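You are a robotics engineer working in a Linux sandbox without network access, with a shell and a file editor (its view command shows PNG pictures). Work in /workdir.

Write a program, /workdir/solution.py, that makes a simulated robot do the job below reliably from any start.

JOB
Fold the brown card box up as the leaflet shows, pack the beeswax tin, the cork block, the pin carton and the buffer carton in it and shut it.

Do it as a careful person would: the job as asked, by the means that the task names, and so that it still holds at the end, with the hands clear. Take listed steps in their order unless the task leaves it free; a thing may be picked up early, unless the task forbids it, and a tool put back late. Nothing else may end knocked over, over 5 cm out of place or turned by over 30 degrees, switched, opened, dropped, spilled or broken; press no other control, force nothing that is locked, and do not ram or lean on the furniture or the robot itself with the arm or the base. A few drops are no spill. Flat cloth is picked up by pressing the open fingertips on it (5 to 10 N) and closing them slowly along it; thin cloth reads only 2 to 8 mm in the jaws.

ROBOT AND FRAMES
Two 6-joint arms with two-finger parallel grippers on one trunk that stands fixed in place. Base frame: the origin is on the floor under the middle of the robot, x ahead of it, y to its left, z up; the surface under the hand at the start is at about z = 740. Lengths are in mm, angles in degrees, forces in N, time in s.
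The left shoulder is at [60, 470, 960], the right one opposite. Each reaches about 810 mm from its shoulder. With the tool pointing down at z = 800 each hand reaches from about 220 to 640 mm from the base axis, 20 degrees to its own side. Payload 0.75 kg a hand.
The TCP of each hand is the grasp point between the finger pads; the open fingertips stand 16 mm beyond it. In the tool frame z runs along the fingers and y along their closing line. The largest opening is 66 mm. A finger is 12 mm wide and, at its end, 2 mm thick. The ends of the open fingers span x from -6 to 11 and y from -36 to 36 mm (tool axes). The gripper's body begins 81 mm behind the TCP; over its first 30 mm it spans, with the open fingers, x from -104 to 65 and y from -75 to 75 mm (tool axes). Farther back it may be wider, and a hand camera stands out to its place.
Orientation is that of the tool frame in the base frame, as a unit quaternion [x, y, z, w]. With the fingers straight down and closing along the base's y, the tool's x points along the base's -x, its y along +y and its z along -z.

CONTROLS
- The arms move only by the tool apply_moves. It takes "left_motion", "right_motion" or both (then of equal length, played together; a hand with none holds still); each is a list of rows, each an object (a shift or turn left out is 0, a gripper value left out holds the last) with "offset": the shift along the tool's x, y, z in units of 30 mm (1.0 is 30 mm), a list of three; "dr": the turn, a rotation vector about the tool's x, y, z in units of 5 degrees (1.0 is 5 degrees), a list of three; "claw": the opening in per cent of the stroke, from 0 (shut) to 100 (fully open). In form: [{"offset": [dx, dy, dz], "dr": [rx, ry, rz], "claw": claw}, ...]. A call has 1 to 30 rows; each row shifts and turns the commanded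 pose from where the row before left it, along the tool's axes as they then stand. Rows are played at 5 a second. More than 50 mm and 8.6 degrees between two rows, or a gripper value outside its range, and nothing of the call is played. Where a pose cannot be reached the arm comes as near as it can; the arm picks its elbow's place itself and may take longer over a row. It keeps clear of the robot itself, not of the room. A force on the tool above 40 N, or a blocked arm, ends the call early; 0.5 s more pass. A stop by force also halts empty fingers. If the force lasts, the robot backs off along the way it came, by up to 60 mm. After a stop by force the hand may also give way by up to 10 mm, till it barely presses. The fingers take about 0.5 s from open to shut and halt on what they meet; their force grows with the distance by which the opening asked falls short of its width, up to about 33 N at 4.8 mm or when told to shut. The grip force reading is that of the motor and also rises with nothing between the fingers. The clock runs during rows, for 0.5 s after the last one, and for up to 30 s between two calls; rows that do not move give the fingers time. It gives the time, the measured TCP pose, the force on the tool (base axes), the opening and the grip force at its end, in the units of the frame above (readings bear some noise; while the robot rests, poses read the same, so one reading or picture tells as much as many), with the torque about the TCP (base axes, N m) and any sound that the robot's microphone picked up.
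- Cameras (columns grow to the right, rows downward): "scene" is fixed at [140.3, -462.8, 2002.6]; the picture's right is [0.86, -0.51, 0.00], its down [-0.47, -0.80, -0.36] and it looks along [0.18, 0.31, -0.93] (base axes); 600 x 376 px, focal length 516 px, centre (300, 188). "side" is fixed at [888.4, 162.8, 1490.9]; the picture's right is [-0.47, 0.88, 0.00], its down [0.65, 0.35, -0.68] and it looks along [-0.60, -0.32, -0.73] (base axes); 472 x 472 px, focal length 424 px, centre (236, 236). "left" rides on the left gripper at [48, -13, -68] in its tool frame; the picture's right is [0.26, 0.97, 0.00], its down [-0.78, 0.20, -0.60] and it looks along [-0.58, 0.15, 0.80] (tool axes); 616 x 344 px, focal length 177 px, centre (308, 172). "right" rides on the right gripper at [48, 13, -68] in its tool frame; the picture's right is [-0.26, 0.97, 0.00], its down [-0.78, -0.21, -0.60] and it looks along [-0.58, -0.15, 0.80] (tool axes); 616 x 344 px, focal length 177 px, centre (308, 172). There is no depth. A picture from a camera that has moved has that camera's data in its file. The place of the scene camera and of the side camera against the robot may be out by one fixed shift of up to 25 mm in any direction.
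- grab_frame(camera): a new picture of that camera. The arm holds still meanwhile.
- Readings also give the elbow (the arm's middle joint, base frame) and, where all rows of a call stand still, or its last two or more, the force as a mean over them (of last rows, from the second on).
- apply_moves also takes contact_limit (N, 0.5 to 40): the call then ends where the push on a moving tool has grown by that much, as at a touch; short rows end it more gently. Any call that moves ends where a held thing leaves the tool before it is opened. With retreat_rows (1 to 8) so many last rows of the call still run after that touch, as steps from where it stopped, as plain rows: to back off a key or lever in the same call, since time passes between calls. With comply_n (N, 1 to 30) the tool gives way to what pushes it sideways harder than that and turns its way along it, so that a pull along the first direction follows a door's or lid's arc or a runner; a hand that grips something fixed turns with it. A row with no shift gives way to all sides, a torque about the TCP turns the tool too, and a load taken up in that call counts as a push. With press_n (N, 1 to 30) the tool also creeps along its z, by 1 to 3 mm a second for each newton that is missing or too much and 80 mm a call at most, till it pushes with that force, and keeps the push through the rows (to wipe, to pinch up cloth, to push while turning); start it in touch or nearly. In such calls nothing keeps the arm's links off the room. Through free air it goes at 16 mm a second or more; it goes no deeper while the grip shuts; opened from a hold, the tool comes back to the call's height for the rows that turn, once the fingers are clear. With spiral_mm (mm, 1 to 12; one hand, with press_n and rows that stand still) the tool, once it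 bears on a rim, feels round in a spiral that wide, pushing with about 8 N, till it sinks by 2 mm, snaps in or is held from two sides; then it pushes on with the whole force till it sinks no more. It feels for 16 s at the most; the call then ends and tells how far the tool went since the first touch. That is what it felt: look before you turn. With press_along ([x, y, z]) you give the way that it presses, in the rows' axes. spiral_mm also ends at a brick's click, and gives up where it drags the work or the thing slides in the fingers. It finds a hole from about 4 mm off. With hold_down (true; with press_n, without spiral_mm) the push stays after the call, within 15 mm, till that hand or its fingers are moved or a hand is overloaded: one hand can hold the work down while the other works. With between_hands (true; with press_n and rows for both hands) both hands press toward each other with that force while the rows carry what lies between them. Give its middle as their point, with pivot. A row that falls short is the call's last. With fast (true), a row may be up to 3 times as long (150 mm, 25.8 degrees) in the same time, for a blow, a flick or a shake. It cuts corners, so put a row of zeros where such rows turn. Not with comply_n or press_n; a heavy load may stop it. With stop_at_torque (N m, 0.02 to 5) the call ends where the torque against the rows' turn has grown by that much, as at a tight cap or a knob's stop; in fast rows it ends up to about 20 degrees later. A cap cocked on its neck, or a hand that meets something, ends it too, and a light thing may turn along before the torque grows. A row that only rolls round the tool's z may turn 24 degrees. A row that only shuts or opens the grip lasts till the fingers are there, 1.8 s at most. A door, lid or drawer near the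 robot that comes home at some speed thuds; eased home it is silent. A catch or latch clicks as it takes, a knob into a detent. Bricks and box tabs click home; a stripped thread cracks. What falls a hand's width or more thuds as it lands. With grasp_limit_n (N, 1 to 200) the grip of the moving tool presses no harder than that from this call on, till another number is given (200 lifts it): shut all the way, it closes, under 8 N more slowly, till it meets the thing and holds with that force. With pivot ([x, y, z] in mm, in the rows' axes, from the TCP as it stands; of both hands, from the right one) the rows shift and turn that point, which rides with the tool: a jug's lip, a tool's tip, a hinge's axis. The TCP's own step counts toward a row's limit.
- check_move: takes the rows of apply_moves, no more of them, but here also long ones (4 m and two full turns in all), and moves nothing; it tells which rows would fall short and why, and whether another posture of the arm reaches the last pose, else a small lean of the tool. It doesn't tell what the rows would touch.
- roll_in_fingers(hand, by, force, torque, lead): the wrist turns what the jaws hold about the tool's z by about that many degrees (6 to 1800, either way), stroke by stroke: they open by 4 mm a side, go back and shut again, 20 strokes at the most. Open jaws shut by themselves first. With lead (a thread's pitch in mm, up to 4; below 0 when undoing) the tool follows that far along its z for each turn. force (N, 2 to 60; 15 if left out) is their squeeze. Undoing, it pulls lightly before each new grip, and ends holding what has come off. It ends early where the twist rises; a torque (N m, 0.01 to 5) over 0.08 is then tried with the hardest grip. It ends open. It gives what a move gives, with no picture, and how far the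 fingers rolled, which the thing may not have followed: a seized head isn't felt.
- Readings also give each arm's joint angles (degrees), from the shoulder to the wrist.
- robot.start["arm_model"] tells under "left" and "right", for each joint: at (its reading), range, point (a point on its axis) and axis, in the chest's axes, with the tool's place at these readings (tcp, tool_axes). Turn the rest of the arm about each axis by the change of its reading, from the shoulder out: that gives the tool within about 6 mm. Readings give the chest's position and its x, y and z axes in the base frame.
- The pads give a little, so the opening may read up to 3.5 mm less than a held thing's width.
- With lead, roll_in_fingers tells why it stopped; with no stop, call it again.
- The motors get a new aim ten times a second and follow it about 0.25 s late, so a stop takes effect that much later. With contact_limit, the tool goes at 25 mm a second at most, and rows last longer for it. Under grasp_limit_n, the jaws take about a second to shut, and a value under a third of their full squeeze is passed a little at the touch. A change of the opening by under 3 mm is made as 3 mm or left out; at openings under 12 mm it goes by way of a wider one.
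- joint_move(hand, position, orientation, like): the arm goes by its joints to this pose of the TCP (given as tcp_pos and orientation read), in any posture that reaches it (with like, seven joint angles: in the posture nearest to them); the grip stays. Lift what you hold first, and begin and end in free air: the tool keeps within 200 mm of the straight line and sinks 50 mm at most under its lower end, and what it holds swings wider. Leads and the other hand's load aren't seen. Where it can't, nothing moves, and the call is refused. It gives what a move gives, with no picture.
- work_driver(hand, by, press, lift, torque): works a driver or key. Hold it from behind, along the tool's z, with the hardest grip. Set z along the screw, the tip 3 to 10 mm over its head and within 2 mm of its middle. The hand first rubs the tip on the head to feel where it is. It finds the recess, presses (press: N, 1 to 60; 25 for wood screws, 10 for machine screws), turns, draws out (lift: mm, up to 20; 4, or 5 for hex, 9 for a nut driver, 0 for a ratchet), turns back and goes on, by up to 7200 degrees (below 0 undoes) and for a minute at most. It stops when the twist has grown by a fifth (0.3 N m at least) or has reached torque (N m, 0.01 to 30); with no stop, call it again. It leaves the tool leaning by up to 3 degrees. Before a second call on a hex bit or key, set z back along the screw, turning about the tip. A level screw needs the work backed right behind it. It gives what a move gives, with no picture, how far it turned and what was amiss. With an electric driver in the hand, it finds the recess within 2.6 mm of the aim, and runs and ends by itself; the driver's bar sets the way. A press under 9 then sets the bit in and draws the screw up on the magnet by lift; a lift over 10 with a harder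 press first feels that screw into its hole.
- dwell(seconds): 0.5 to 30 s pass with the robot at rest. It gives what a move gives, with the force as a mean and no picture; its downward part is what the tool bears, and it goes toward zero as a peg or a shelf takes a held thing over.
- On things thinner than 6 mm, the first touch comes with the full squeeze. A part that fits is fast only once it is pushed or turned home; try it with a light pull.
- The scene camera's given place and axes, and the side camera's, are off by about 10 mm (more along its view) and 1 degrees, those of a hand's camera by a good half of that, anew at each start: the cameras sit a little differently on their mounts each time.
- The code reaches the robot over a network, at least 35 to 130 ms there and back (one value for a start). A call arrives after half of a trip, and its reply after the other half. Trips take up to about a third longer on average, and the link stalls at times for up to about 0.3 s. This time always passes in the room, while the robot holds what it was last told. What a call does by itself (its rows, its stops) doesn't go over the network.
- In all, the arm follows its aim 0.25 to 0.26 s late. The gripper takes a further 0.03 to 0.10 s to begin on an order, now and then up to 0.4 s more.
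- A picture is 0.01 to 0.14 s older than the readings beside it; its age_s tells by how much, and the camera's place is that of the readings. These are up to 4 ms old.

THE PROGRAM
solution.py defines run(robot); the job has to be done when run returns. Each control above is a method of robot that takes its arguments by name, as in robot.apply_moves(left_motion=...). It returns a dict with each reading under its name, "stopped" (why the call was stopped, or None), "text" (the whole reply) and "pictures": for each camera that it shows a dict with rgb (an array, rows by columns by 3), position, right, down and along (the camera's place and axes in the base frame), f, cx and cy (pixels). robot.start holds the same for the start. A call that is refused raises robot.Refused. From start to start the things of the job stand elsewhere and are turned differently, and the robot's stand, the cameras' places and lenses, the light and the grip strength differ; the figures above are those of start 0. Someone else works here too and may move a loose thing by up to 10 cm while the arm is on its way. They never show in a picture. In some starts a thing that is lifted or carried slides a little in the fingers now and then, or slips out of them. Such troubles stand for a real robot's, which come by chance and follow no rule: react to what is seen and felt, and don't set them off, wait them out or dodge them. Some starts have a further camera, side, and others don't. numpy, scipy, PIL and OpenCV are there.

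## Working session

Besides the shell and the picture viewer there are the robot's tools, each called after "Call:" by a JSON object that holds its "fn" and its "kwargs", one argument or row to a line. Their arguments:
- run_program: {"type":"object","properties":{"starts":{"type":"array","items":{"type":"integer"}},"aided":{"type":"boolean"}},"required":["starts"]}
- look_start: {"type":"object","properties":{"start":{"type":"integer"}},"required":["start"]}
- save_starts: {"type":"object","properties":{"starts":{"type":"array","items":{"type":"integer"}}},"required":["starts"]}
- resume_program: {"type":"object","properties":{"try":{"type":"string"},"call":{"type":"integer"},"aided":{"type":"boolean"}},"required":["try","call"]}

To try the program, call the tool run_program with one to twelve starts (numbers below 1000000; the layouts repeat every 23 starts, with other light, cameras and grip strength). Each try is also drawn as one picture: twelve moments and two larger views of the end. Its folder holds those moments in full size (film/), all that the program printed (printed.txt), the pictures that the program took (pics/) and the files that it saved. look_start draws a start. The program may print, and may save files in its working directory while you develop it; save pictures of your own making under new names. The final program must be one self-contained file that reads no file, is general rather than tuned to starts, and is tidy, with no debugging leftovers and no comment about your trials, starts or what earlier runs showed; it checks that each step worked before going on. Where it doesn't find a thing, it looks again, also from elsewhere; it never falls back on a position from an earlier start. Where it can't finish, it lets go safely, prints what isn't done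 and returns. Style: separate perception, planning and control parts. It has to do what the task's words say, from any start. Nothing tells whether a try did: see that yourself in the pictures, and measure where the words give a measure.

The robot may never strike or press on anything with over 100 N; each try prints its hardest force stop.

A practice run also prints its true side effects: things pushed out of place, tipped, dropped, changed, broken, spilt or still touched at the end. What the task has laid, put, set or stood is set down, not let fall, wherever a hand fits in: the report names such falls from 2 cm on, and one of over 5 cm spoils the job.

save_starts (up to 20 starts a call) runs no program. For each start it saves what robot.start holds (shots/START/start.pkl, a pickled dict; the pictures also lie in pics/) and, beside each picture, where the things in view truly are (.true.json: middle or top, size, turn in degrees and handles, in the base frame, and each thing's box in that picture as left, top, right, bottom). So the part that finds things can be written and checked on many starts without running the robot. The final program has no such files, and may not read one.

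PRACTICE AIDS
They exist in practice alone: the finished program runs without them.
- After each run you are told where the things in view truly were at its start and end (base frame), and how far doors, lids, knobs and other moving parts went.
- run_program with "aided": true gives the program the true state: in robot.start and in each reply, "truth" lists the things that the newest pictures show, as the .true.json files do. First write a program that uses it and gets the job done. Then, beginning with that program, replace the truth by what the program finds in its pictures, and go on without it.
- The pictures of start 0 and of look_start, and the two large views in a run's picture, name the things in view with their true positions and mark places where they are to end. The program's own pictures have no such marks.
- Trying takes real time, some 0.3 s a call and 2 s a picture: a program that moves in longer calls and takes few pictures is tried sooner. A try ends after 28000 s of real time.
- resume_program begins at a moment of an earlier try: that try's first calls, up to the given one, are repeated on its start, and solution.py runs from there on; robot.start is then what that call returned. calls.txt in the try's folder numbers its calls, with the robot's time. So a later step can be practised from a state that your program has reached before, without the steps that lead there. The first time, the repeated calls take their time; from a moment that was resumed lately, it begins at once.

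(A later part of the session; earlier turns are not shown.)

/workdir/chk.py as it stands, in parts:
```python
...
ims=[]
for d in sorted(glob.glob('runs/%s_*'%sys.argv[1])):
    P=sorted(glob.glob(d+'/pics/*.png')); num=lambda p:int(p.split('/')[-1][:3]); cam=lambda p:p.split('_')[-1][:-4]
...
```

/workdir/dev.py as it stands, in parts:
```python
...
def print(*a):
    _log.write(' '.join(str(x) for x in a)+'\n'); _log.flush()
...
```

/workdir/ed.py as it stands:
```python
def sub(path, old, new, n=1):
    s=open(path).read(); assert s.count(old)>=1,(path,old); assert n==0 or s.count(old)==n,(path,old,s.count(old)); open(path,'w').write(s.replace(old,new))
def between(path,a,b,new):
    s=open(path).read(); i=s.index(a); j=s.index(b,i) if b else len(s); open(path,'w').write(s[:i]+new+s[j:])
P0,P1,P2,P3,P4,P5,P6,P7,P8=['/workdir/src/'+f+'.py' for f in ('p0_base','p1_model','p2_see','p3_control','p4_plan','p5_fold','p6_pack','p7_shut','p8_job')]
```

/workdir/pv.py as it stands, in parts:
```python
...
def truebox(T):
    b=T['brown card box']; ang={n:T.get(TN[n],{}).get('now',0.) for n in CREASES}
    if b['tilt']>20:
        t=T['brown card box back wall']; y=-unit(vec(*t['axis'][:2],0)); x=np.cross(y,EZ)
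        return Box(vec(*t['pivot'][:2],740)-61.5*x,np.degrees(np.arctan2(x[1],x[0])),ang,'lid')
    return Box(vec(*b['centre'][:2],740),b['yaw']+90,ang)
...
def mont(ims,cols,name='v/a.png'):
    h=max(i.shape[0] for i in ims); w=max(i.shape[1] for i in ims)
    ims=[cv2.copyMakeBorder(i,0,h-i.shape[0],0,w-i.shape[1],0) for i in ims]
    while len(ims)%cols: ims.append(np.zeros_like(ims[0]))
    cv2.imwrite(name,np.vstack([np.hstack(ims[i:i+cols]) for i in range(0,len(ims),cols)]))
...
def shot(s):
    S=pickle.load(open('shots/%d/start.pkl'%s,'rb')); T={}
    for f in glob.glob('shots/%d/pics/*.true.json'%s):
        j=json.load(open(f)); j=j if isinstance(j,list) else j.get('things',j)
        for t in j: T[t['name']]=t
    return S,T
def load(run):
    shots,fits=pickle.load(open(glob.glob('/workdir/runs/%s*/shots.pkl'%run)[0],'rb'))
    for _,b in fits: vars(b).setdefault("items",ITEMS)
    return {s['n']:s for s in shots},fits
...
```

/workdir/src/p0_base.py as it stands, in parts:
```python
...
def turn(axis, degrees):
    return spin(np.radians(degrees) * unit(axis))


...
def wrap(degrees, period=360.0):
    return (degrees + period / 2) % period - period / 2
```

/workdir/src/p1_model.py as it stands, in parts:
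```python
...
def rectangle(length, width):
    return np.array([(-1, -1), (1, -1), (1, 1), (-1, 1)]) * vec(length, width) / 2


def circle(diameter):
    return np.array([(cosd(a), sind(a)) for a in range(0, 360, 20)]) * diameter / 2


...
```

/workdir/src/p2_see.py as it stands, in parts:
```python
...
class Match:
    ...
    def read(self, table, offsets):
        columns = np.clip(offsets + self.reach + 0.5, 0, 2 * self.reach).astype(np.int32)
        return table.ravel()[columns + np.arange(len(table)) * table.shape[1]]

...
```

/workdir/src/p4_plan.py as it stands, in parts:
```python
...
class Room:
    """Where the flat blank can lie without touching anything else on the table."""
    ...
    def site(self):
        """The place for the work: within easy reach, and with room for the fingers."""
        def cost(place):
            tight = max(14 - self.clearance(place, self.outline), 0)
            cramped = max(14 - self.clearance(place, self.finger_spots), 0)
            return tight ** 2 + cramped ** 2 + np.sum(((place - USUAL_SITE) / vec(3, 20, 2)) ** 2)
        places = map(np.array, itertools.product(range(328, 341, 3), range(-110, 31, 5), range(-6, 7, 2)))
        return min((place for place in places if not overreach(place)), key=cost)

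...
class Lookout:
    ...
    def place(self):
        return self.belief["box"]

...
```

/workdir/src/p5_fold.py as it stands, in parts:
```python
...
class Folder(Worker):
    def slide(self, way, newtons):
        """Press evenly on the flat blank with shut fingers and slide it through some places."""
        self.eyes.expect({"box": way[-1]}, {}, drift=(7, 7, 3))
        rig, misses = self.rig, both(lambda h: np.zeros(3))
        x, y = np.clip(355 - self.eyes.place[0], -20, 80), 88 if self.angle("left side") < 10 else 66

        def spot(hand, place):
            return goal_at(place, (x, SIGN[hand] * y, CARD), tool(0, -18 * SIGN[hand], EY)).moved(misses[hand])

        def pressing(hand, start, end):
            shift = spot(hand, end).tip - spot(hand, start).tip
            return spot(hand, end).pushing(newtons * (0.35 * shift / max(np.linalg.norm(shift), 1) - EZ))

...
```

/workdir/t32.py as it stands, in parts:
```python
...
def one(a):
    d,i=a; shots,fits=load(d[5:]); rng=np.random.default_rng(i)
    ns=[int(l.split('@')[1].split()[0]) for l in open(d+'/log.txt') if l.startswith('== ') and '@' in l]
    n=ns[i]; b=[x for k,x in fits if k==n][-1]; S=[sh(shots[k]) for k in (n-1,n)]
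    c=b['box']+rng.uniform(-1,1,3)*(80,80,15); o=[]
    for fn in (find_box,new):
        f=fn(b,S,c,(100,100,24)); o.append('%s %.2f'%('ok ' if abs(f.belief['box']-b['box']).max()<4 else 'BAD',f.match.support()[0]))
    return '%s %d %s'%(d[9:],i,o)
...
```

Call:
{"fn": "run_program", "kwargs": {
  "starts": [115029,72845,639973,115006,764945,129619,653721,31]
}}

```text
start 115029: the program ran to its end; ended at 17 s after 8 calls; force stops 0; side effects: none; picture: runs/108_start115029/film.png
truly, at the start (base frame, mm): brown card box middle [269.0, -83.0, 741.0], turned -101.0 degrees; beeswax tin middle [417.0, 142.0, 758.0], turned -144.0 degrees; brown card box inside top [271.0, -84.0, 743.0], turned -101.0 degrees; cork block middle [368.0, 209.0, 758.0], turned -136.0 degrees; pin carton middle [347.0, -349.0, 758.0], turned -49.0 degrees; buffer carton middle [290.0, -409.0, 758.0], turned -38.0 degrees; brown card box left back ear middle [374.0, 27.0, 741.0], turned to 0.0 degrees (shut 90.0, open 0.0); brown card box left side middle [293.0, 43.0, 741.0], turned to 0.0 degrees (shut 90.0, open 0.0); brown card box right lid wing middle [408.0, -229.0, 741.0], turned to 0.0 degrees (shut 90.0, open 0.0); finish goods board middle [389.0, 181.0, 744.0], turned -144.0 degrees; brown card box left lid wing middle [452.0, 2.0, 741.0], turned to 0.0 degrees (shut 90.0, open 0.0); brown card box right back ear middle [327.0, -224.0, 741.0], turned to 0.0 degrees (shut 90.0, open 0.0); brown card box left front ear middle [209.0, 58.0, 741.0], turned to -0.0 degrees (shut 90.0, open 0.0); spare goods board middle [314.0, -384.0, 744.0], turned -44.0 degrees; brown card box back wall middle [351.0, -99.0, 741.0], turned to -0.0 degrees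 (shut 90.0, open 0.0); brown card box lid flap middle [500.0, -127.0, 741.0], turned to 0.0 degrees (shut 90.0, open 0.0)
truly, at the end (base frame, mm): brown card box middle [269.0, -83.0, 741.0], turned -101.0 degrees; beeswax tin middle [417.0, 142.0, 758.0], turned -144.0 degrees; brown card box inside top [271.0, -84.0, 743.0], turned -101.0 degrees; cork block middle [368.0, 209.0, 758.0], turned -136.0 degrees; pin carton middle [347.0, -349.0, 758.0], turned -49.0 degrees; buffer carton middle [290.0, -409.0, 758.0], turned -38.0 degrees; brown card box right back ear middle [327.0, -224.0, 741.0], turned to 0.0 degrees (shut 90.0, open 0.0); brown card box left side middle [293.0, 43.0, 741.0], turned to 0.0 degrees (shut 90.0, open 0.0); brown card box left back ear middle [374.0, 27.0, 741.0], turned to 0.0 degrees (shut 90.0, open 0.0); brown card box right lid wing middle [408.0, -229.0, 741.0], turned to 0.0 degrees (shut 90.0, open 0.0); brown card box right side middle [245.0, -209.0, 741.0], turned to 0.0 degrees (shut 90.0, open 0.0); finish goods board middle [389.0, 181.0, 744.0], turned -144.0 degrees; brown card box back wall middle [351.0, -99.0, 741.0], turned to -0.0 degrees (shut 90.0, open 0.0); brown card box lid middle [428.0, -113.0, 741.0], turned to -0.0 degrees (shut 90.0, open 0.0); brown card box left front ear middle [209.0, 58.0, 741.0], turned to -0.0 degrees (shut 90.0, open 0.0); brown card box left lid wing middle [452.0, 2.0, 741.0], turned to 0.0 degrees (shut 90.0, open 0.0)
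truly, parts that move: brown card box left back ear turns from 90 (shut) to 0 (open) degrees: 0 at the start, 0 to 0 on the way, 0 at the end; brown card box left side turns from 90 (shut) to 0 (open) degrees: 0 at the start, 0 to 0 on the way, 0 at the end; brown card box right lid wing turns from 90 (shut) to 0 (open) degrees: 0 at the start, 0 to 0 on the way, 0 at the end; brown card box left lid wing turns from 90 (shut) to 0 (open) degrees: 0 at the start, 0 to 0 on the way, 0 at the end; brown card box right back ear turns from 90 (shut) to 0 (open) degrees: 0 at the start, 0 to 0 on the way, 0 at the end; brown card box left front ear turns from 90 (shut) to 0 (open) degrees: -0 at the start, -0 to -0 on the way, -0 at the end; brown card box back wall turns from 90 (shut) to 0 (open) degrees: -0 at the start, -0 to -0 on the way, -0 at the end; brown card box lid flap turns from 90 (shut) to 0 (open) degrees: 0 at the start, 0 to 0 on the way, 0 at the end

start 72845: the program ran to its end; ended at 20 s after 9 calls; force stops 0; side effects: none; picture: runs/108_start72845/film.png
truly, at the start (base frame, mm): brown card box middle [364.0, -168.0, 741.0], turned -88.0 degrees; beeswax tin middle [420.0, 192.0, 758.0], turned -60.0 degrees; brown card box inside top [365.0, -168.0, 743.0], turned -88.0 degrees; cork block middle [348.0, 151.0, 758.0], turned -52.0 degrees; pin carton middle [507.0, -416.0, 758.0], turned 18.0 degrees; buffer carton middle [540.0, -492.0, 758.0], turned 29.0 degrees; spare goods board middle [526.0, -460.0, 744.0], turned 23.0 degrees; brown card box right back ear middle [451.0, -293.0, 741.0], turned to 0.0 degrees (shut 90.0, open 0.0); brown card box left side middle [359.0, -40.0, 741.0], turned to 0.0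 degrees (shut 90.0, open 0.0); brown card box right side middle [369.0, -296.0, 741.0], turned to 0.0 degrees (shut 90.0, open 0.0); finish goods board middle [379.0, 168.0, 744.0], turned -60.0 degrees; brown card box left front ear middle [273.0, -44.0, 741.0], turned to -0.0 degrees (shut 90.0, open 0.0); brown card box left back ear middle [441.0, -37.0, 741.0], turned to 0.0 degrees (shut 90.0, open 0.0); brown card box right lid wing middle [532.0, -279.0, 741.0], turned to 0.0 degrees (shut 90.0, open 0.0); brown card box right front ear middle [283.0, -299.0, 741.0], turned to -0.0 degrees (shut 90.0, open 0.0); brown card box left lid wing middle [523.0, -44.0, 741.0], turned to 0.0 degrees (shut 90.0, open 0.0)
truly, at the end (base frame, mm): brown card box middle [364.0, -168.0, 741.0], turned -88.0 degrees; beeswax tin middle [420.0, 192.0, 758.0], turned -60.0 degrees; brown card box inside top [365.0, -168.0, 743.0], turned -88.0 degrees; cork block middle [348.0, 151.0, 758.0], turned -52.0 degrees; pin carton middle [507.0, -416.0, 758.0], turned 18.0 degrees; buffer carton middle [540.0, -492.0, 758.0], turned 29.0 degrees; brown card box front wall middle [280.0, -171.0, 741.0], turned to -0.0 degrees (shut 90.0, open 0.0); brown card box wall top middle [256.0, -172.0, 741.0], turned to -0.0 degrees (shut 90.0, open 0.0); finish goods board middle [379.0, 168.0, 744.0], turned -60.0 degrees; brown card box right side middle [369.0, -296.0, 741.0], turned to 0.0 degrees (shut 90.0, open 0.0); brown card box inner wall middle [231.0, -173.0, 741.0], turned to -0.0 degrees (shut 90.0, open 0.0); brown card box right front ear middle [283.0, -299.0, 741.0], turned to -0.0 degrees (shut 90.0, open 0.0); brown card box back wall middle [447.0, -165.0, 741.0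], turned to -0.0 degrees (shut 90.0, open 0.0); brown card box left side middle [359.0, -40.0, 741.0], turned to 0.0 degrees (shut 90.0, open 0.0); brown card box left front ear middle [273.0, -44.0, 741.0], turned to -0.0 degrees (shut 90.0, open 0.0); brown card box right back ear middle [451.0, -293.0, 741.0], turned to 0.0 degrees (shut 90.0, open 0.0)
truly, parts that move: brown card box right back ear turns from 90 (shut) to 0 (open) degrees: 0 at the start, 0 to 0 on the way, 0 at the end; brown card box left side turns from 90 (shut) to 0 (open) degrees: 0 at the start, 0 to 0 on the way, 0 at the end; brown card box right side turns from 90 (shut) to 0 (open) degrees: 0 at the start, 0 to 0 on the way, 0 at the end; brown card box left front ear turns from 90 (shut) to 0 (open) degrees: -0 at the start, -0 to -0 on the way, -0 at the end; brown card box left back ear turns from 90 (shut) to 0 (open) degrees: 0 at the start, 0 to 0 on the way, 0 at the end; brown card box right lid wing turns from 90 (shut) to 0 (open) degrees: 0 at the start, 0 to 0 on the way, 0 at the end; brown card box right front ear turns from 90 (shut) to 0 (open) degrees: -0 at the start, -0 to -0 on the way, -0 at the end; brown card box left lid wing turns from 90 (shut) to 0 (open) degrees: 0 at the start, 0 to 0 on the way, 0 at the end

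start 639973: the program ran to its end; ended at 17 s after 8 calls; force stops 0; side effects: none; picture: runs/108_start639973/film.png
truly, at the start (base frame, mm): brown card box middle [281.0, -66.0, 741.0], turned -70.0 degrees; beeswax tin middle [384.0, 229.0, 758.0], turned -87.0 degrees; brown card box inside top [283.0, -65.0, 743.0], turned -70.0 degrees; cork block middle [301.0, 225.0, 758.0], turned -79.0 degrees; pin carton middle [313.0, -396.0, 758.0], turned -172.0 degrees; buffer carton middle [295.0, -315.0, 758.0], turned -161.0 degrees; brown card box left back ear middle [316.0, 83.0, 741.0], turned to 0.0 degrees (shut 90.0, open 0.0); brown card box left lid wing middle [396.0, 101.0, 741.0], turned to 0.0 degrees (shut 90.0, open 0.0); brown card box left side middle [238.0, 55.0, 741.0], turned to 0.0 degrees (shut 90.0, open 0.0); finish goods board middle [336.0, 227.0, 744.0], turned -87.0 degrees; brown card box back wall middle [360.0, -37.0, 741.0], turned to -0.0 degrees (shut 90.0, open 0.0); brown card box lid middle [433.0, -11.0, 741.0], turned to -0.0 degrees (shut 90.0, open 0.0); brown card box lid flap middle [502.0, 14.0, 741.0], turned to 0.0 degrees (shut 90.0, open 0.0); brown card box left front ear middle [158.0, 26.0, 741.0], turned to -0.0 degrees (shut 90.0, open 0.0); spare goods board middle [303.0, -349.0, 744.0], turned -167.0 degrees; brown card box right side middle [325.0, -186.0, 741.0], turned to 0.0 degrees (shut 90.0, open 0.0)
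truly, at the end (base frame, mm): brown card box middle [281.0, -66.0, 741.0], turned -70.0 degrees; beeswax tin middle [384.0, 229.0, 758.0], turned -87.0 degrees; brown card box inside top [283.0, -65.0, 743.0], turned -70.0 degrees; cork block middle [301.0, 225.0, 758.0], turned -79.0 degrees; pin carton middle [313.0, -396.0, 758.0], turned -172.0 degrees; buffer carton middle [295.0, -315.0, 758.0], turned -161.0 degrees; brown card box left back ear middle [316.0, 83.0, 741.0], turned to 0.0 degrees (shut 90.0, open 0.0); brown card box right side middle [325.0, -186.0, 741.0], turned to 0.0 degrees (shut 90.0, open 0.0); brown card box left lid wing middle [396.0, 101.0, 741.0], turned to 0.0 degrees (shut 90.0, open 0.0); brown card box right back ear middle [402.0, -158.0, 741.0], turned to 0.0 degrees (shut 90.0, open 0.0); brown card box right front ear middle [244.0, -215.0, 741.0], turned to -0.0 degrees (shut 90.0, open 0.0); brown card box left side middle [238.0, 55.0, 741.0], turned to 0.0 degrees (shut 90.0, open 0.0); brown card box back wall middle [360.0, -37.0, 741.0], turned to -0.0 degrees (shut 90.0, open 0.0); brown card box lid middle [433.0, -11.0, 741.0], turned to -0.0 degrees (shut 90.0, open 0.0); finish goods board middle [336.0, 227.0, 744.0], turned -87.0 degrees; spare goods board middle [303.0, -349.0, 744.0], turned -167.0 degrees
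truly, parts that move: brown card box left back ear turns from 90 (shut) to 0 (open) degrees: 0 at the start, 0 to 0 on the way, 0 at the end; brown card box left lid wing turns from 90 (shut) to 0 (open) degrees: 0 at the start, 0 to 0 on the way, 0 at the end; brown card box left side turns from 90 (shut) to 0 (open) degrees: 0 at the start, 0 to 0 on the way, 0 at the end; brown card box back wall turns from 90 (shut) to 0 (open) degrees: -0 at the start, -0 to -0 on the way, -0 at the end; brown card box lid turns from 90 (shut) to 0 (open) degrees: -0 at the start, -0 to -0 on the way, -0 at the end; brown card box lid flap turns from 90 (shut) to 0 (open) degrees: 0 at the start, 0 to 0 on the way, 0 at the end; brown card box left front ear turns from 90 (shut) to 0 (open) degrees: -0 at the start, -0 to -0 on the way, -0 at the end; brown card box right side turns from 90 (shut) to 0 (open) degrees: 0 at the start, 0 to 0 on the way, 0 at the end

start 115006: the program ran to its end; ended at 19 s after 8 calls; force stops 0; side effects: none; picture: runs/108_start115006/film.png
truly, at the start (base frame, mm): brown card box middle [269.0, -83.0, 741.0], turned -101.0 degrees; beeswax tin middle [417.0, 142.0, 758.0], turned -144.0 degrees; brown card box inside top [271.0, -83.0, 743.0], turned -101.0 degrees; cork block middle [368.0, 209.0, 758.0], turned -136.0 degrees; pin carton middle [347.0, -349.0, 758.0], turned -49.0 degrees; buffer carton middle [290.0, -409.0, 758.0], turned -38.0 degrees; brown card box left back ear middle [374.0, 27.0, 741.0], turned to 0.0 degrees (shut 90.0, open 0.0); brown card box left side middle [293.0, 43.0, 741.0], turned to 0.0 degrees (shut 90.0, open 0.0); spare goods board middle [314.0, -383.0, 744.0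], turned -44.0 degrees; brown card box left lid wing middle [452.0, 2.0, 741.0], turned to 0.0 degrees (shut 90.0, open 0.0); brown card box back wall middle [351.0, -99.0, 741.0], turned to -0.0 degrees (shut 90.0, open 0.0); brown card box left front ear middle [209.0, 58.0, 741.0], turned to -0.0 degrees (shut 90.0, open 0.0); brown card box lid middle [428.0, -113.0, 741.0], turned to -0.0 degrees (shut 90.0, open 0.0); finish goods board middle [389.0, 181.0, 744.0], turned -144.0 degrees; brown card box right lid wing middle [408.0, -229.0, 741.0], turned to 0.0 degrees (shut 90.0, open 0.0); brown card box right back ear middle [327.0, -224.0, 741.0], turned to 0.0 degrees (shut 90.0, open 0.0)
truly, at the end (base frame, mm): brown card box middle [269.0, -83.0, 741.0], turned -101.0 degrees; beeswax tin middle [417.0, 142.0, 758.0], turned -144.0 degrees; brown card box inside top [271.0, -83.0, 743.0], turned -101.0 degrees; cork block middle [368.0, 209.0, 758.0], turned -136.0 degrees; pin carton middle [347.0, -349.0, 758.0], turned -49.0 degrees; buffer carton middle [290.0, -409.0, 758.0], turned -38.0 degrees; brown card box right back ear middle [327.0, -224.0, 741.0], turned to 0.0 degrees (shut 90.0, open 0.0); brown card box left side middle [293.0, 43.0, 741.0], turned to 0.0 degrees (shut 90.0, open 0.0); brown card box left back ear middle [374.0, 27.0, 741.0], turned to 0.0 degrees (shut 90.0, open 0.0); brown card box right lid wing middle [408.0, -229.0, 741.0], turned to 0.0 degrees (shut 90.0, open 0.0); brown card box right side middle [245.0, -209.0, 741.0], turned to 0.0 degrees (shut 90.0, open 0.0); finish goods board middle [389.0, 181.0, 744.0], turned -144.0 degrees; brown card box back wall middle [351.0, -99.0, 741.0], turned to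 -0.0 degrees (shut 90.0, open 0.0); brown card box lid middle [428.0, -113.0, 741.0], turned to -0.0 degrees (shut 90.0, open 0.0); brown card box left front ear middle [209.0, 58.0, 741.0], turned to -0.0 degrees (shut 90.0, open 0.0); brown card box left lid wing middle [452.0, 2.0, 741.0], turned to 0.0 degrees (shut 90.0, open 0.0)
truly, parts that move: brown card box left back ear turns from 90 (shut) to 0 (open) degrees: 0 at the start, 0 to 0 on the way, 0 at the end; brown card box left side turns from 90 (shut) to 0 (open) degrees: 0 at the start, 0 to 0 on the way, 0 at the end; brown card box left lid wing turns from 90 (shut) to 0 (open) degrees: 0 at the start, 0 to 0 on the way, 0 at the end; brown card box back wall turns from 90 (shut) to 0 (open) degrees: -0 at the start, -0 to -0 on the way, -0 at the end; brown card box left front ear turns from 90 (shut) to 0 (open) degrees: -0 at the start, -0 to -0 on the way, -0 at the end; brown card box lid turns from 90 (shut) to 0 (open) degrees: -0 at the start, -0 to -0 on the way, -0 at the end; brown card box right lid wing turns from 90 (shut) to 0 (open) degrees: 0 at the start, 0 to 0 on the way, 0 at the end; brown card box right back ear turns from 90 (shut) to 0 (open) degrees: 0 at the start, 0 to 0 on the way, 0 at the end

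start 764945: the program ran to its end; ended at 17 s after 8 calls; force stops 0; side effects: none; picture: runs/108_start764945/film.png
truly, at the start (base frame, mm): brown card box middle [370.0, 13.0, 741.0], turned -67.0 degrees; beeswax tin middle [566.0, 365.0, 758.0], turned -45.0 degrees; brown card box inside top [372.0, 13.0, 743.0], turned -67.0 degrees; cork block middle [507.0, 307.0, 758.0], turned -37.0 degrees; pin carton middle [487.0, -202.0, 758.0], turned 35.0 degrees; buffer carton middle [540.0, -266.0, 758.0], turned 46.0 degrees; brown card box left side middle [320.0, 131.0, 741.0], turned to 0.0 degrees (shut 90.0, open 0.0); brown card box left back ear middle [396.0, 163.0, 741.0], turned to 0.0 degrees (shut 90.0, open 0.0); brown card box left front ear middle [241.0, 97.0, 741.0], turned to -0.0 degrees (shut 90.0, open 0.0); brown card box inner wall middle [248.0, -39.0, 741.0], turned to -0.0 degrees (shut 90.0, open 0.0); brown card box wall top middle [271.0, -30.0, 741.0], turned to -0.0 degrees (shut 90.0, open 0.0); brown card box right front ear middle [342.0, -139.0, 741.0], turned to -0.0 degrees (shut 90.0, open 0.0); brown card box front wall middle [294.0, -20.0, 741.0], turned to -0.0 degrees (shut 90.0, open 0.0); brown card box left lid wing middle [475.0, 185.0, 741.0], turned to 0.0 degrees (shut 90.0, open 0.0); brown card box right side middle [420.0, -105.0, 741.0], turned to 0.0 degrees (shut 90.0, open 0.0); brown card box back wall middle [447.0, 45.0, 741.0], turned to -0.0 degrees (shut 90.0, open 0.0)
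truly, at the end (base frame, mm): brown card box middle [370.0, 13.0, 741.0], turned -67.0 degrees; beeswax tin middle [566.0, 365.0, 758.0], turned -45.0 degrees; brown card box inside top [372.0, 13.0, 743.0], turned -67.0 degrees; cork block middle [507.0, 307.0, 758.0], turned -37.0 degrees; pin carton middle [487.0, -202.0, 758.0], turned 35.0 degrees; buffer carton middle [540.0, -266.0, 758.0], turned 46.0 degrees; brown card box left side middle [320.0, 131.0, 741.0], turned to 0.0 degrees (shut 90.0, open 0.0); brown card box right front ear middle [342.0, -139.0, 741.0], turned to -0.0 degrees (shut 90.0, open 0.0); brown card box left back ear middle [396.0, 163.0, 741.0], turned to 0.0 degrees (shut 90.0, open 0.0); brown card box left front ear middle [241.0, 97.0, 741.0], turned to -0.0 degrees (shut 90.0, open 0.0); brown card box back wall middle [447.0, 45.0, 741.0], turned to -0.0 degrees (shut 90.0, open 0.0); brown card box front wall middle [294.0, -20.0, 741.0], turned to -0.0 degrees (shut 90.0, open 0.0); brown card box right side middle [420.0, -105.0, 741.0], turned to 0.0 degrees (shut 90.0, open 0.0); brown card box wall top middle [271.0, -30.0, 741.0], turned to -0.0 degrees (shut 90.0, open 0.0); brown card box inner wall middle [248.0, -39.0, 741.0], turned to -0.0 degrees (shut 90.0, open 0.0); brown card box left lid wing middle [475.0, 185.0, 741.0], turned to 0.0 degrees (shut 90.0, open 0.0)
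truly, parts that move: brown card box left side turns from 90 (shut) to 0 (open) degrees: 0 at the start, 0 to 0 on the way, 0 at the end; brown card box left back ear turns from 90 (shut) to 0 (open) degrees: 0 at the start, 0 to 0 on the way, 0 at the end; brown card box left front ear turns from 90 (shut) to 0 (open) degrees: -0 at the start, -0 to -0 on the way, -0 at the end; brown card box inner wall turns from 90 (shut) to 0 (open) degrees: -0 at the start, -0 to -0 on the way, -0 at the end; brown card box wall top turns from 90 (shut) to 0 (open) degrees: -0 at the start, -0 to -0 on the way, -0 at the end; brown card box right front ear turns from 90 (shut) to 0 (open) degrees: -0 at the start, -0 to -0 on the way, -0 at the end; brown card box front wall turns from 90 (shut) to 0 (open) degrees: -0 at the start, -0 to -0 on the way, -0 at the end; brown card box left lid wing turns from 90 (shut) to 0 (open) degrees: 0 at the start, 0 to 0 on the way, 0 at the end

start 129619: the program ran to its end; ended at 17 s after 8 calls; force stops 0; side effects: none; picture: runs/108_start129619/film.png
truly, at the start (base frame, mm): brown card box middle [322.0, -124.0, 741.0], turned -82.0 degrees; beeswax tin middle [354.0, 260.0, 758.0], turned 2.0 degrees; brown card box inside top [324.0, -123.0, 743.0], turned -82.0 degrees; cork block middle [356.0, 177.0, 758.0], turned 10.0 degrees; pin carton middle [450.0, -346.0, 758.0], turned -77.0 degrees; buffer carton middle [371.0, -372.0, 758.0], turned -66.0 degrees; brown card box right side middle [340.0, -250.0, 741.0], turned to 0.0 degrees (shut 90.0, open 0.0); brown card box right back ear middle [422.0, -239.0, 741.0], turned to 0.0 degrees (shut 90.0, open 0.0); spare goods board middle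 [404.0, -361.0, 744.0], turned -72.0 degrees; brown card box left back ear middle [387.0, 15.0, 741.0], turned to 0.0 degrees (shut 90.0, open 0.0); brown card box left side middle [305.0, 3.0, 741.0], turned to 0.0 degrees (shut 90.0, open 0.0); brown card box right lid wing middle [501.0, -218.0, 741.0], turned to 0.0 degrees (shut 90.0, open 0.0); brown card box right front ear middle [255.0, -262.0, 741.0], turned to -0.0 degrees (shut 90.0, open 0.0); brown card box left lid wing middle [469.0, 16.0, 741.0], turned to 0.0 degrees (shut 90.0, open 0.0); brown card box left front ear middle [220.0, -8.0, 741.0], turned to -0.0 degrees (shut 90.0, open 0.0); brown card box back wall middle [405.0, -112.0, 741.0], turned to -0.0 degrees (shut 90.0, open 0.0)
truly, at the end (base frame, mm): brown card box middle [322.0, -124.0, 741.0], turned -82.0 degrees; beeswax tin middle [354.0, 260.0, 758.0], turned 2.0 degrees; brown card box inside top [324.0, -123.0, 743.0], turned -82.0 degrees; cork block middle [356.0, 177.0, 758.0], turned 10.0 degrees; pin carton middle [450.0, -346.0, 758.0], turned -77.0 degrees; buffer carton middle [371.0, -372.0, 758.0], turned -66.0 degrees; brown card box right side middle [340.0, -250.0, 741.0], turned to 0.0 degrees (shut 90.0, open 0.0); brown card box left side middle [305.0, 3.0, 741.0], turned to 0.0 degrees (shut 90.0, open 0.0); brown card box left back ear middle [387.0, 15.0, 741.0], turned to 0.0 degrees (shut 90.0, open 0.0); brown card box right back ear middle [422.0, -239.0, 741.0], turned to 0.0 degrees (shut 90.0, open 0.0); brown card box right front ear middle [255.0, -262.0, 741.0], turned to -0.0 degrees (shut 90.0, open 0.0); brown card box back wall middle [405.0, -112.0, 741.0], turned to -0.0 degrees (shut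 90.0, open 0.0); brown card box front wall middle [240.0, -135.0, 741.0], turned to -0.0 degrees (shut 90.0, open 0.0); finish goods board middle [355.0, 212.0, 744.0], turned 2.0 degrees; brown card box wall top middle [215.0, -138.0, 741.0], turned to -0.0 degrees (shut 90.0, open 0.0); brown card box left front ear middle [220.0, -8.0, 741.0], turned to -0.0 degrees (shut 90.0, open 0.0)
truly, parts that move: brown card box right side turns from 90 (shut) to 0 (open) degrees: 0 at the start, 0 to 0 on the way, 0 at the end; brown card box right back ear turns from 90 (shut) to 0 (open) degrees: 0 at the start, 0 to 0 on the way, 0 at the end; brown card box left back ear turns from 90 (shut) to 0 (open) degrees: 0 at the start, 0 to 0 on the way, 0 at the end; brown card box left side turns from 90 (shut) to 0 (open) degrees: 0 at the start, 0 to 0 on the way, 0 at the end; brown card box right lid wing turns from 90 (shut) to 0 (open) degrees: 0 at the start, 0 to 0 on the way, 0 at the end; brown card box right front ear turns from 90 (shut) to 0 (open) degrees: -0 at the start, -0 to -0 on the way, -0 at the end; brown card box left lid wing turns from 90 (shut) to 0 (open) degrees: 0 at the start, 0 to 0 on the way, 0 at the end; brown card box left front ear turns from 90 (shut) to 0 (open) degrees: -0 at the start, -0 to -0 on the way, -0 at the end

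start 653721: the program ran to its end; ended at 18 s after 8 calls; force stops 0; side effects: none; picture: runs/108_start653721/film.png
truly, at the start (base frame, mm): brown card box middle [314.0, -58.0, 741.0], turned -70.0 degrees; beeswax tin middle [442.0, 199.0, 758.0], turned -84.0 degrees; brown card box inside top [316.0, -58.0, 743.0], turned -70.0 degrees; cork block middle [359.0, 190.0, 758.0], turned -76.0 degrees; pin carton middle [425.0, -366.0, 758.0], turned -58.0 degrees; buffer carton middle [359.0, -416.0, 758.0], turned -47.0 degrees; brown card box left back ear middle [347.0, 90.0, 741.0], turned to 0.0 degrees (shut 90.0, open 0.0); brown card box left side middle [270.0, 62.0, 741.0], turned to 0.0 degrees (shut 90.0, open 0.0); brown card box back wall middle [392.0, -29.0, 741.0], turned to -0.0 degrees (shut 90.0, open 0.0); brown card box left lid wing middle [427.0, 109.0, 741.0], turned to 0.0 degrees (shut 90.0, open 0.0); brown card box right side middle [359.0, -178.0, 741.0], turned to 0.0 degrees (shut 90.0, open 0.0); spare goods board middle [387.0, -395.0, 744.0], turned -53.0 degrees; brown card box lid middle [465.0, -2.0, 741.0], turned to -0.0 degrees (shut 90.0, open 0.0); brown card box right back ear middle [436.0, -149.0, 741.0], turned to 0.0 degrees (shut 90.0, open 0.0); brown card box right front ear middle [279.0, -208.0, 741.0], turned to -0.0 degrees (shut 90.0, open 0.0); finish goods board middle [394.0, 194.0, 744.0], turned -84.0 degrees
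truly, at the end (base frame, mm): brown card box middle [314.0, -58.0, 741.0], turned -70.0 degrees; beeswax tin middle [442.0, 199.0, 758.0], turned -84.0 degrees; brown card box inside top [316.0, -58.0, 743.0], turned -70.0 degrees; cork block middle [359.0, 190.0, 758.0], turned -76.0 degrees; pin carton middle [425.0, -366.0, 758.0], turned -58.0 degrees; buffer carton middle [359.0, -416.0, 758.0], turned -47.0 degrees; brown card box right side middle [359.0, -178.0, 741.0], turned to 0.0 degrees (shut 90.0, open 0.0); brown card box left back ear middle [347.0, 90.0, 741.0], turned to 0.0 degrees (shut 90.0, open 0.0); brown card box right front ear middle [279.0, -208.0, 741.0], turned to -0.0 degrees (shut 90.0, open 0.0); brown card box left side middle [270.0, 62.0, 741.0], turned to 0.0 degrees (shut 90.0, open 0.0); brown card box left lid wing middle [427.0, 109.0, 741.0], turned to 0.0 degrees (shut 90.0, open 0.0); brown card box right back ear middle [436.0, -149.0, 741.0], turned to 0.0 degrees (shut 90.0, open 0.0); finish goods board middle [394.0, 194.0, 744.0], turned -84.0 degrees; brown card box back wall middle [392.0, -29.0, 741.0], turned to -0.0 degrees (shut 90.0, open 0.0); brown card box front wall middle [236.0, -87.0, 741.0], turned to -0.0 degrees (shut 90.0, open 0.0); brown card box left front ear middle [190.0, 32.0, 741.0], turned to -0.0 degrees (shut 90.0, open 0.0)
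truly, parts that move: brown card box left back ear turns from 90 (shut) to 0 (open) degrees: 0 at the start, 0 to 0 on the way, 0 at the end; brown card box left side turns from 90 (shut) to 0 (open) degrees: 0 at the start, 0 to 0 on the way, 0 at the end; brown card box back wall turns from 90 (shut) to 0 (open) degrees: -0 at the start, -0 to -0 on the way, -0 at the end; brown card box left lid wing turns from 90 (shut) to 0 (open) degrees: 0 at the start, 0 to 0 on the way, 0 at the end; brown card box right side turns from 90 (shut) to 0 (open) degrees: 0 at the start, 0 to 0 on the way, 0 at the end; brown card box lid turns from 90 (shut) to 0 (open) degrees: -0 at the start, -0 to -0 on the way, -0 at the end; brown card box right back ear turns from 90 (shut) to 0 (open) degrees: 0 at the start, 0 to 0 on the way, 0 at the end; brown card box right front ear turns from 90 (shut) to 0 (open) degrees: -0 at the start, -0 to -0 on the way, -0 at the end

start 31: the program ran to its end; ended at 17 s after 8 calls; force stops 0; side effects: none; picture: runs/108_start31/film.png
truly, at the start (base frame, mm): brown card box middle [290.0, 7.0, 741.0], turned -103.0 degrees; beeswax tin middle [427.0, 248.0, 758.0], turned -124.0 degrees; brown card box inside top [292.0, 7.0, 743.0], turned -103.0 degrees; cork block middle [358.0, 295.0, 758.0], turned -116.0 degrees; pin carton middle [462.0, -275.0, 758.0], turned -110.0 degrees; buffer carton middle [382.0, -253.0, 758.0], turned -99.0 degrees; brown card box left side middle [319.0, 132.0, 741.0], turned to 0.0 degrees (shut 90.0, open 0.0); brown card box left back ear middle [400.0, 113.0, 741.0], turned to 0.0 degrees (shut 90.0, open 0.0); spare goods board middle [415.0, -262.0, 744.0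], turned -105.0 degrees; brown card box right lid wing middle [423.0, -145.0, 741.0], turned to 0.0 degrees (shut 90.0, open 0.0); brown card box left front ear middle [236.0, 151.0, 741.0], turned to -0.0 degrees (shut 90.0, open 0.0); brown card box right back ear middle [342.0, -136.0, 741.0], turned to 0.0 degrees (shut 90.0, open 0.0); finish goods board middle [387.0, 275.0, 744.0], turned -124.0 degrees; brown card box back wall middle [371.0, -12.0, 741.0], turned to -0.0 degrees (shut 90.0, open 0.0); brown card box left lid wing middle [477.0, 84.0, 741.0], turned to 0.0 degrees (shut 90.0, open 0.0); brown card box front wall middle [209.0, 26.0, 741.0], turned to -0.0 degrees (shut 90.0, open 0.0)
truly, at the end (base frame, mm): brown card box middle [290.0, 7.0, 741.0], turned -103.0 degrees; beeswax tin middle [427.0, 248.0, 758.0], turned -124.0 degrees; brown card box inside top [292.0, 7.0, 743.0], turned -103.0 degrees; cork block middle [358.0, 295.0, 758.0], turned -116.0 degrees; pin carton middle [462.0, -275.0, 758.0], turned -110.0 degrees; buffer carton middle [382.0, -253.0, 758.0], turned -99.0 degrees; brown card box left side middle [319.0, 132.0, 741.0], turned to 0.0 degrees (shut 90.0, open 0.0); brown card box right back ear middle [342.0, -136.0, 741.0], turned to 0.0 degrees (shut 90.0, open 0.0); brown card box left back ear middle [400.0, 113.0, 741.0], turned to 0.0 degrees (shut 90.0, open 0.0); spare goods board middle [415.0, -262.0, 744.0], turned -105.0 degrees; brown card box right lid wing middle [423.0, -145.0, 741.0], turned to 0.0 degrees (shut 90.0, open 0.0); brown card box back wall middle [371.0, -12.0, 741.0], turned to -0.0 degrees (shut 90.0, open 0.0); brown card box right side middle [261.0, -118.0, 741.0], turned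 to 0.0 degrees (shut 90.0, open 0.0); brown card box left front ear middle [236.0, 151.0, 741.0], turned to -0.0 degrees (shut 90.0, open 0.0); brown card box front wall middle [209.0, 26.0, 741.0], turned to -0.0 degrees (shut 90.0, open 0.0); brown card box left lid wing middle [477.0, 84.0, 741.0], turned to 0.0 degrees (shut 90.0, open 0.0)
truly, parts that move: brown card box left side turns from 90 (shut) to 0 (open) degrees: 0 at the start, 0 to 0 on the way, 0 at the end; brown card box left back ear turns from 90 (shut) to 0 (open) degrees: 0 at the start, 0 to 0 on the way, 0 at the end; brown card box right lid wing turns from 90 (shut) to 0 (open) degrees: 0 at the start, 0 to 0 on the way, 0 at the end; brown card box left front ear turns from 90 (shut) to 0 (open) degrees: -0 at the start, -0 to -0 on the way, -0 at the end; brown card box right back ear turns from 90 (shut) to 0 (open) degrees: 0 at the start, 0 to 0 on the way, 0 at the end; brown card box back wall turns from 90 (shut) to 0 (open) degrees: -0 at the start, -0 to -0 on the way, -0 at the end; brown card box left lid wing turns from 90 (shut) to 0 (open) degrees: 0 at the start, 0 to 0 on the way, 0 at the end; brown card box front wall turns from 90 (shut) to 0 (open) degrees: -0 at the start, -0 to -0 on the way, -0 at the end
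```

```bash
cd /workdir; cat > t33.py <<'E'
from pv import *
from p4_plan import *
ims=[]
for d in sorted(glob.glob('runs/%s_*'%sys.argv[1])):
    ob,site,b=pickle.load(open(d+'/room.pkl','rb')); l=int(d.split('start')[1])%23; S,T=shot(l); tb=truebox(T); room=Room(ob[:-1])
    im=np.full((180,267,3),255,np.uint8)
    def px(p): return np.int32([(350-p[1])/3,(740-p[0])/3])
    for k,t in T.items():
        if 'board' in k: cv2.fillPoly(im,[np.array([px(p) for p in rectangle(100,152)@turn(EZ,t['yaw'])[:2,:2].T+t['centre'][:2]])],(200,200,200))
    for P,c in ((ob,(0,0,255)),(np.vstack([room.outline,room.finger_spots])@turn(EZ,site[2])[:2,:2].T+site[:2],(255,0,0))):
        for p in P: cv2.circle(im,tuple(map(int,px(p))),0,c)
    cv2.putText(im,'%s %s'%(d[14:],site),(3,174),0,0.35,(0,0,0),1); ims.append(im); print(d,b['box']-(*tb.origin[:2],wrap(tb.heading,180)),site,re.findall(r'fit \d+ \S+',open(d+'/log.txt').read()))
mont(ims,4)
E
python3 t33.py 108
```

```text
runs/108_start115006 [-2.3 -5.   0.3] [328 -85  -6] ['fit 71 0.61', 'fit 83 0.65']
runs/108_start115029 [-4.3 -6.3 -0.1] [328 -85  -6] ['fit 71 0.62', 'fit 73 0.60']
runs/108_start129619 [-0.6 -0.7 -0.8] [ 334 -100    0] ['fit 88 0.68', 'fit 98 0.70']
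runs/108_start31 [-5.4  5.2  0.8] [334 -10  -2] ['fit 73 0.61', 'fit 67 0.59']
runs/108_start639973 [ 2.  -0.  -0.5] [340 -50   0] ['fit 66 0.58', 'fit 73 0.59']
runs/108_start653721 [ 2.4 -1.1  0.4] [334 -85   4] ['fit 78 0.60', 'fit 94 0.62']
runs/108_start72845 [-0.6  0.7 -0.2] [ 340 -100   -2] ['fit 64 0.61', 'fit 67 0.58']
runs/108_start764945 [-1.5 -3.5  0.6] [340  10   2] ['fit 62 0.55', 'fit 64 0.54']
```

View /workdir/v/a.png

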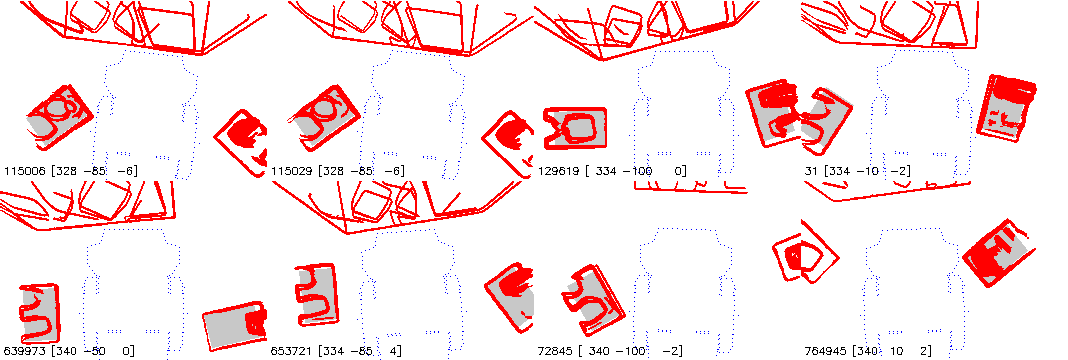

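```bash
cd /workdir; python3 - <<'E'
from ed import *
sub(P4,"range(-6, 7, 2)","range(-4, 5, 2)")
sub(P5,"np.clip(355 - self.eyes.place[0], -20, 80)","np.clip(355 - self.eyes.place[0], -20, 42)")
E
./R "upto=2"
```

```text
(no output)
```

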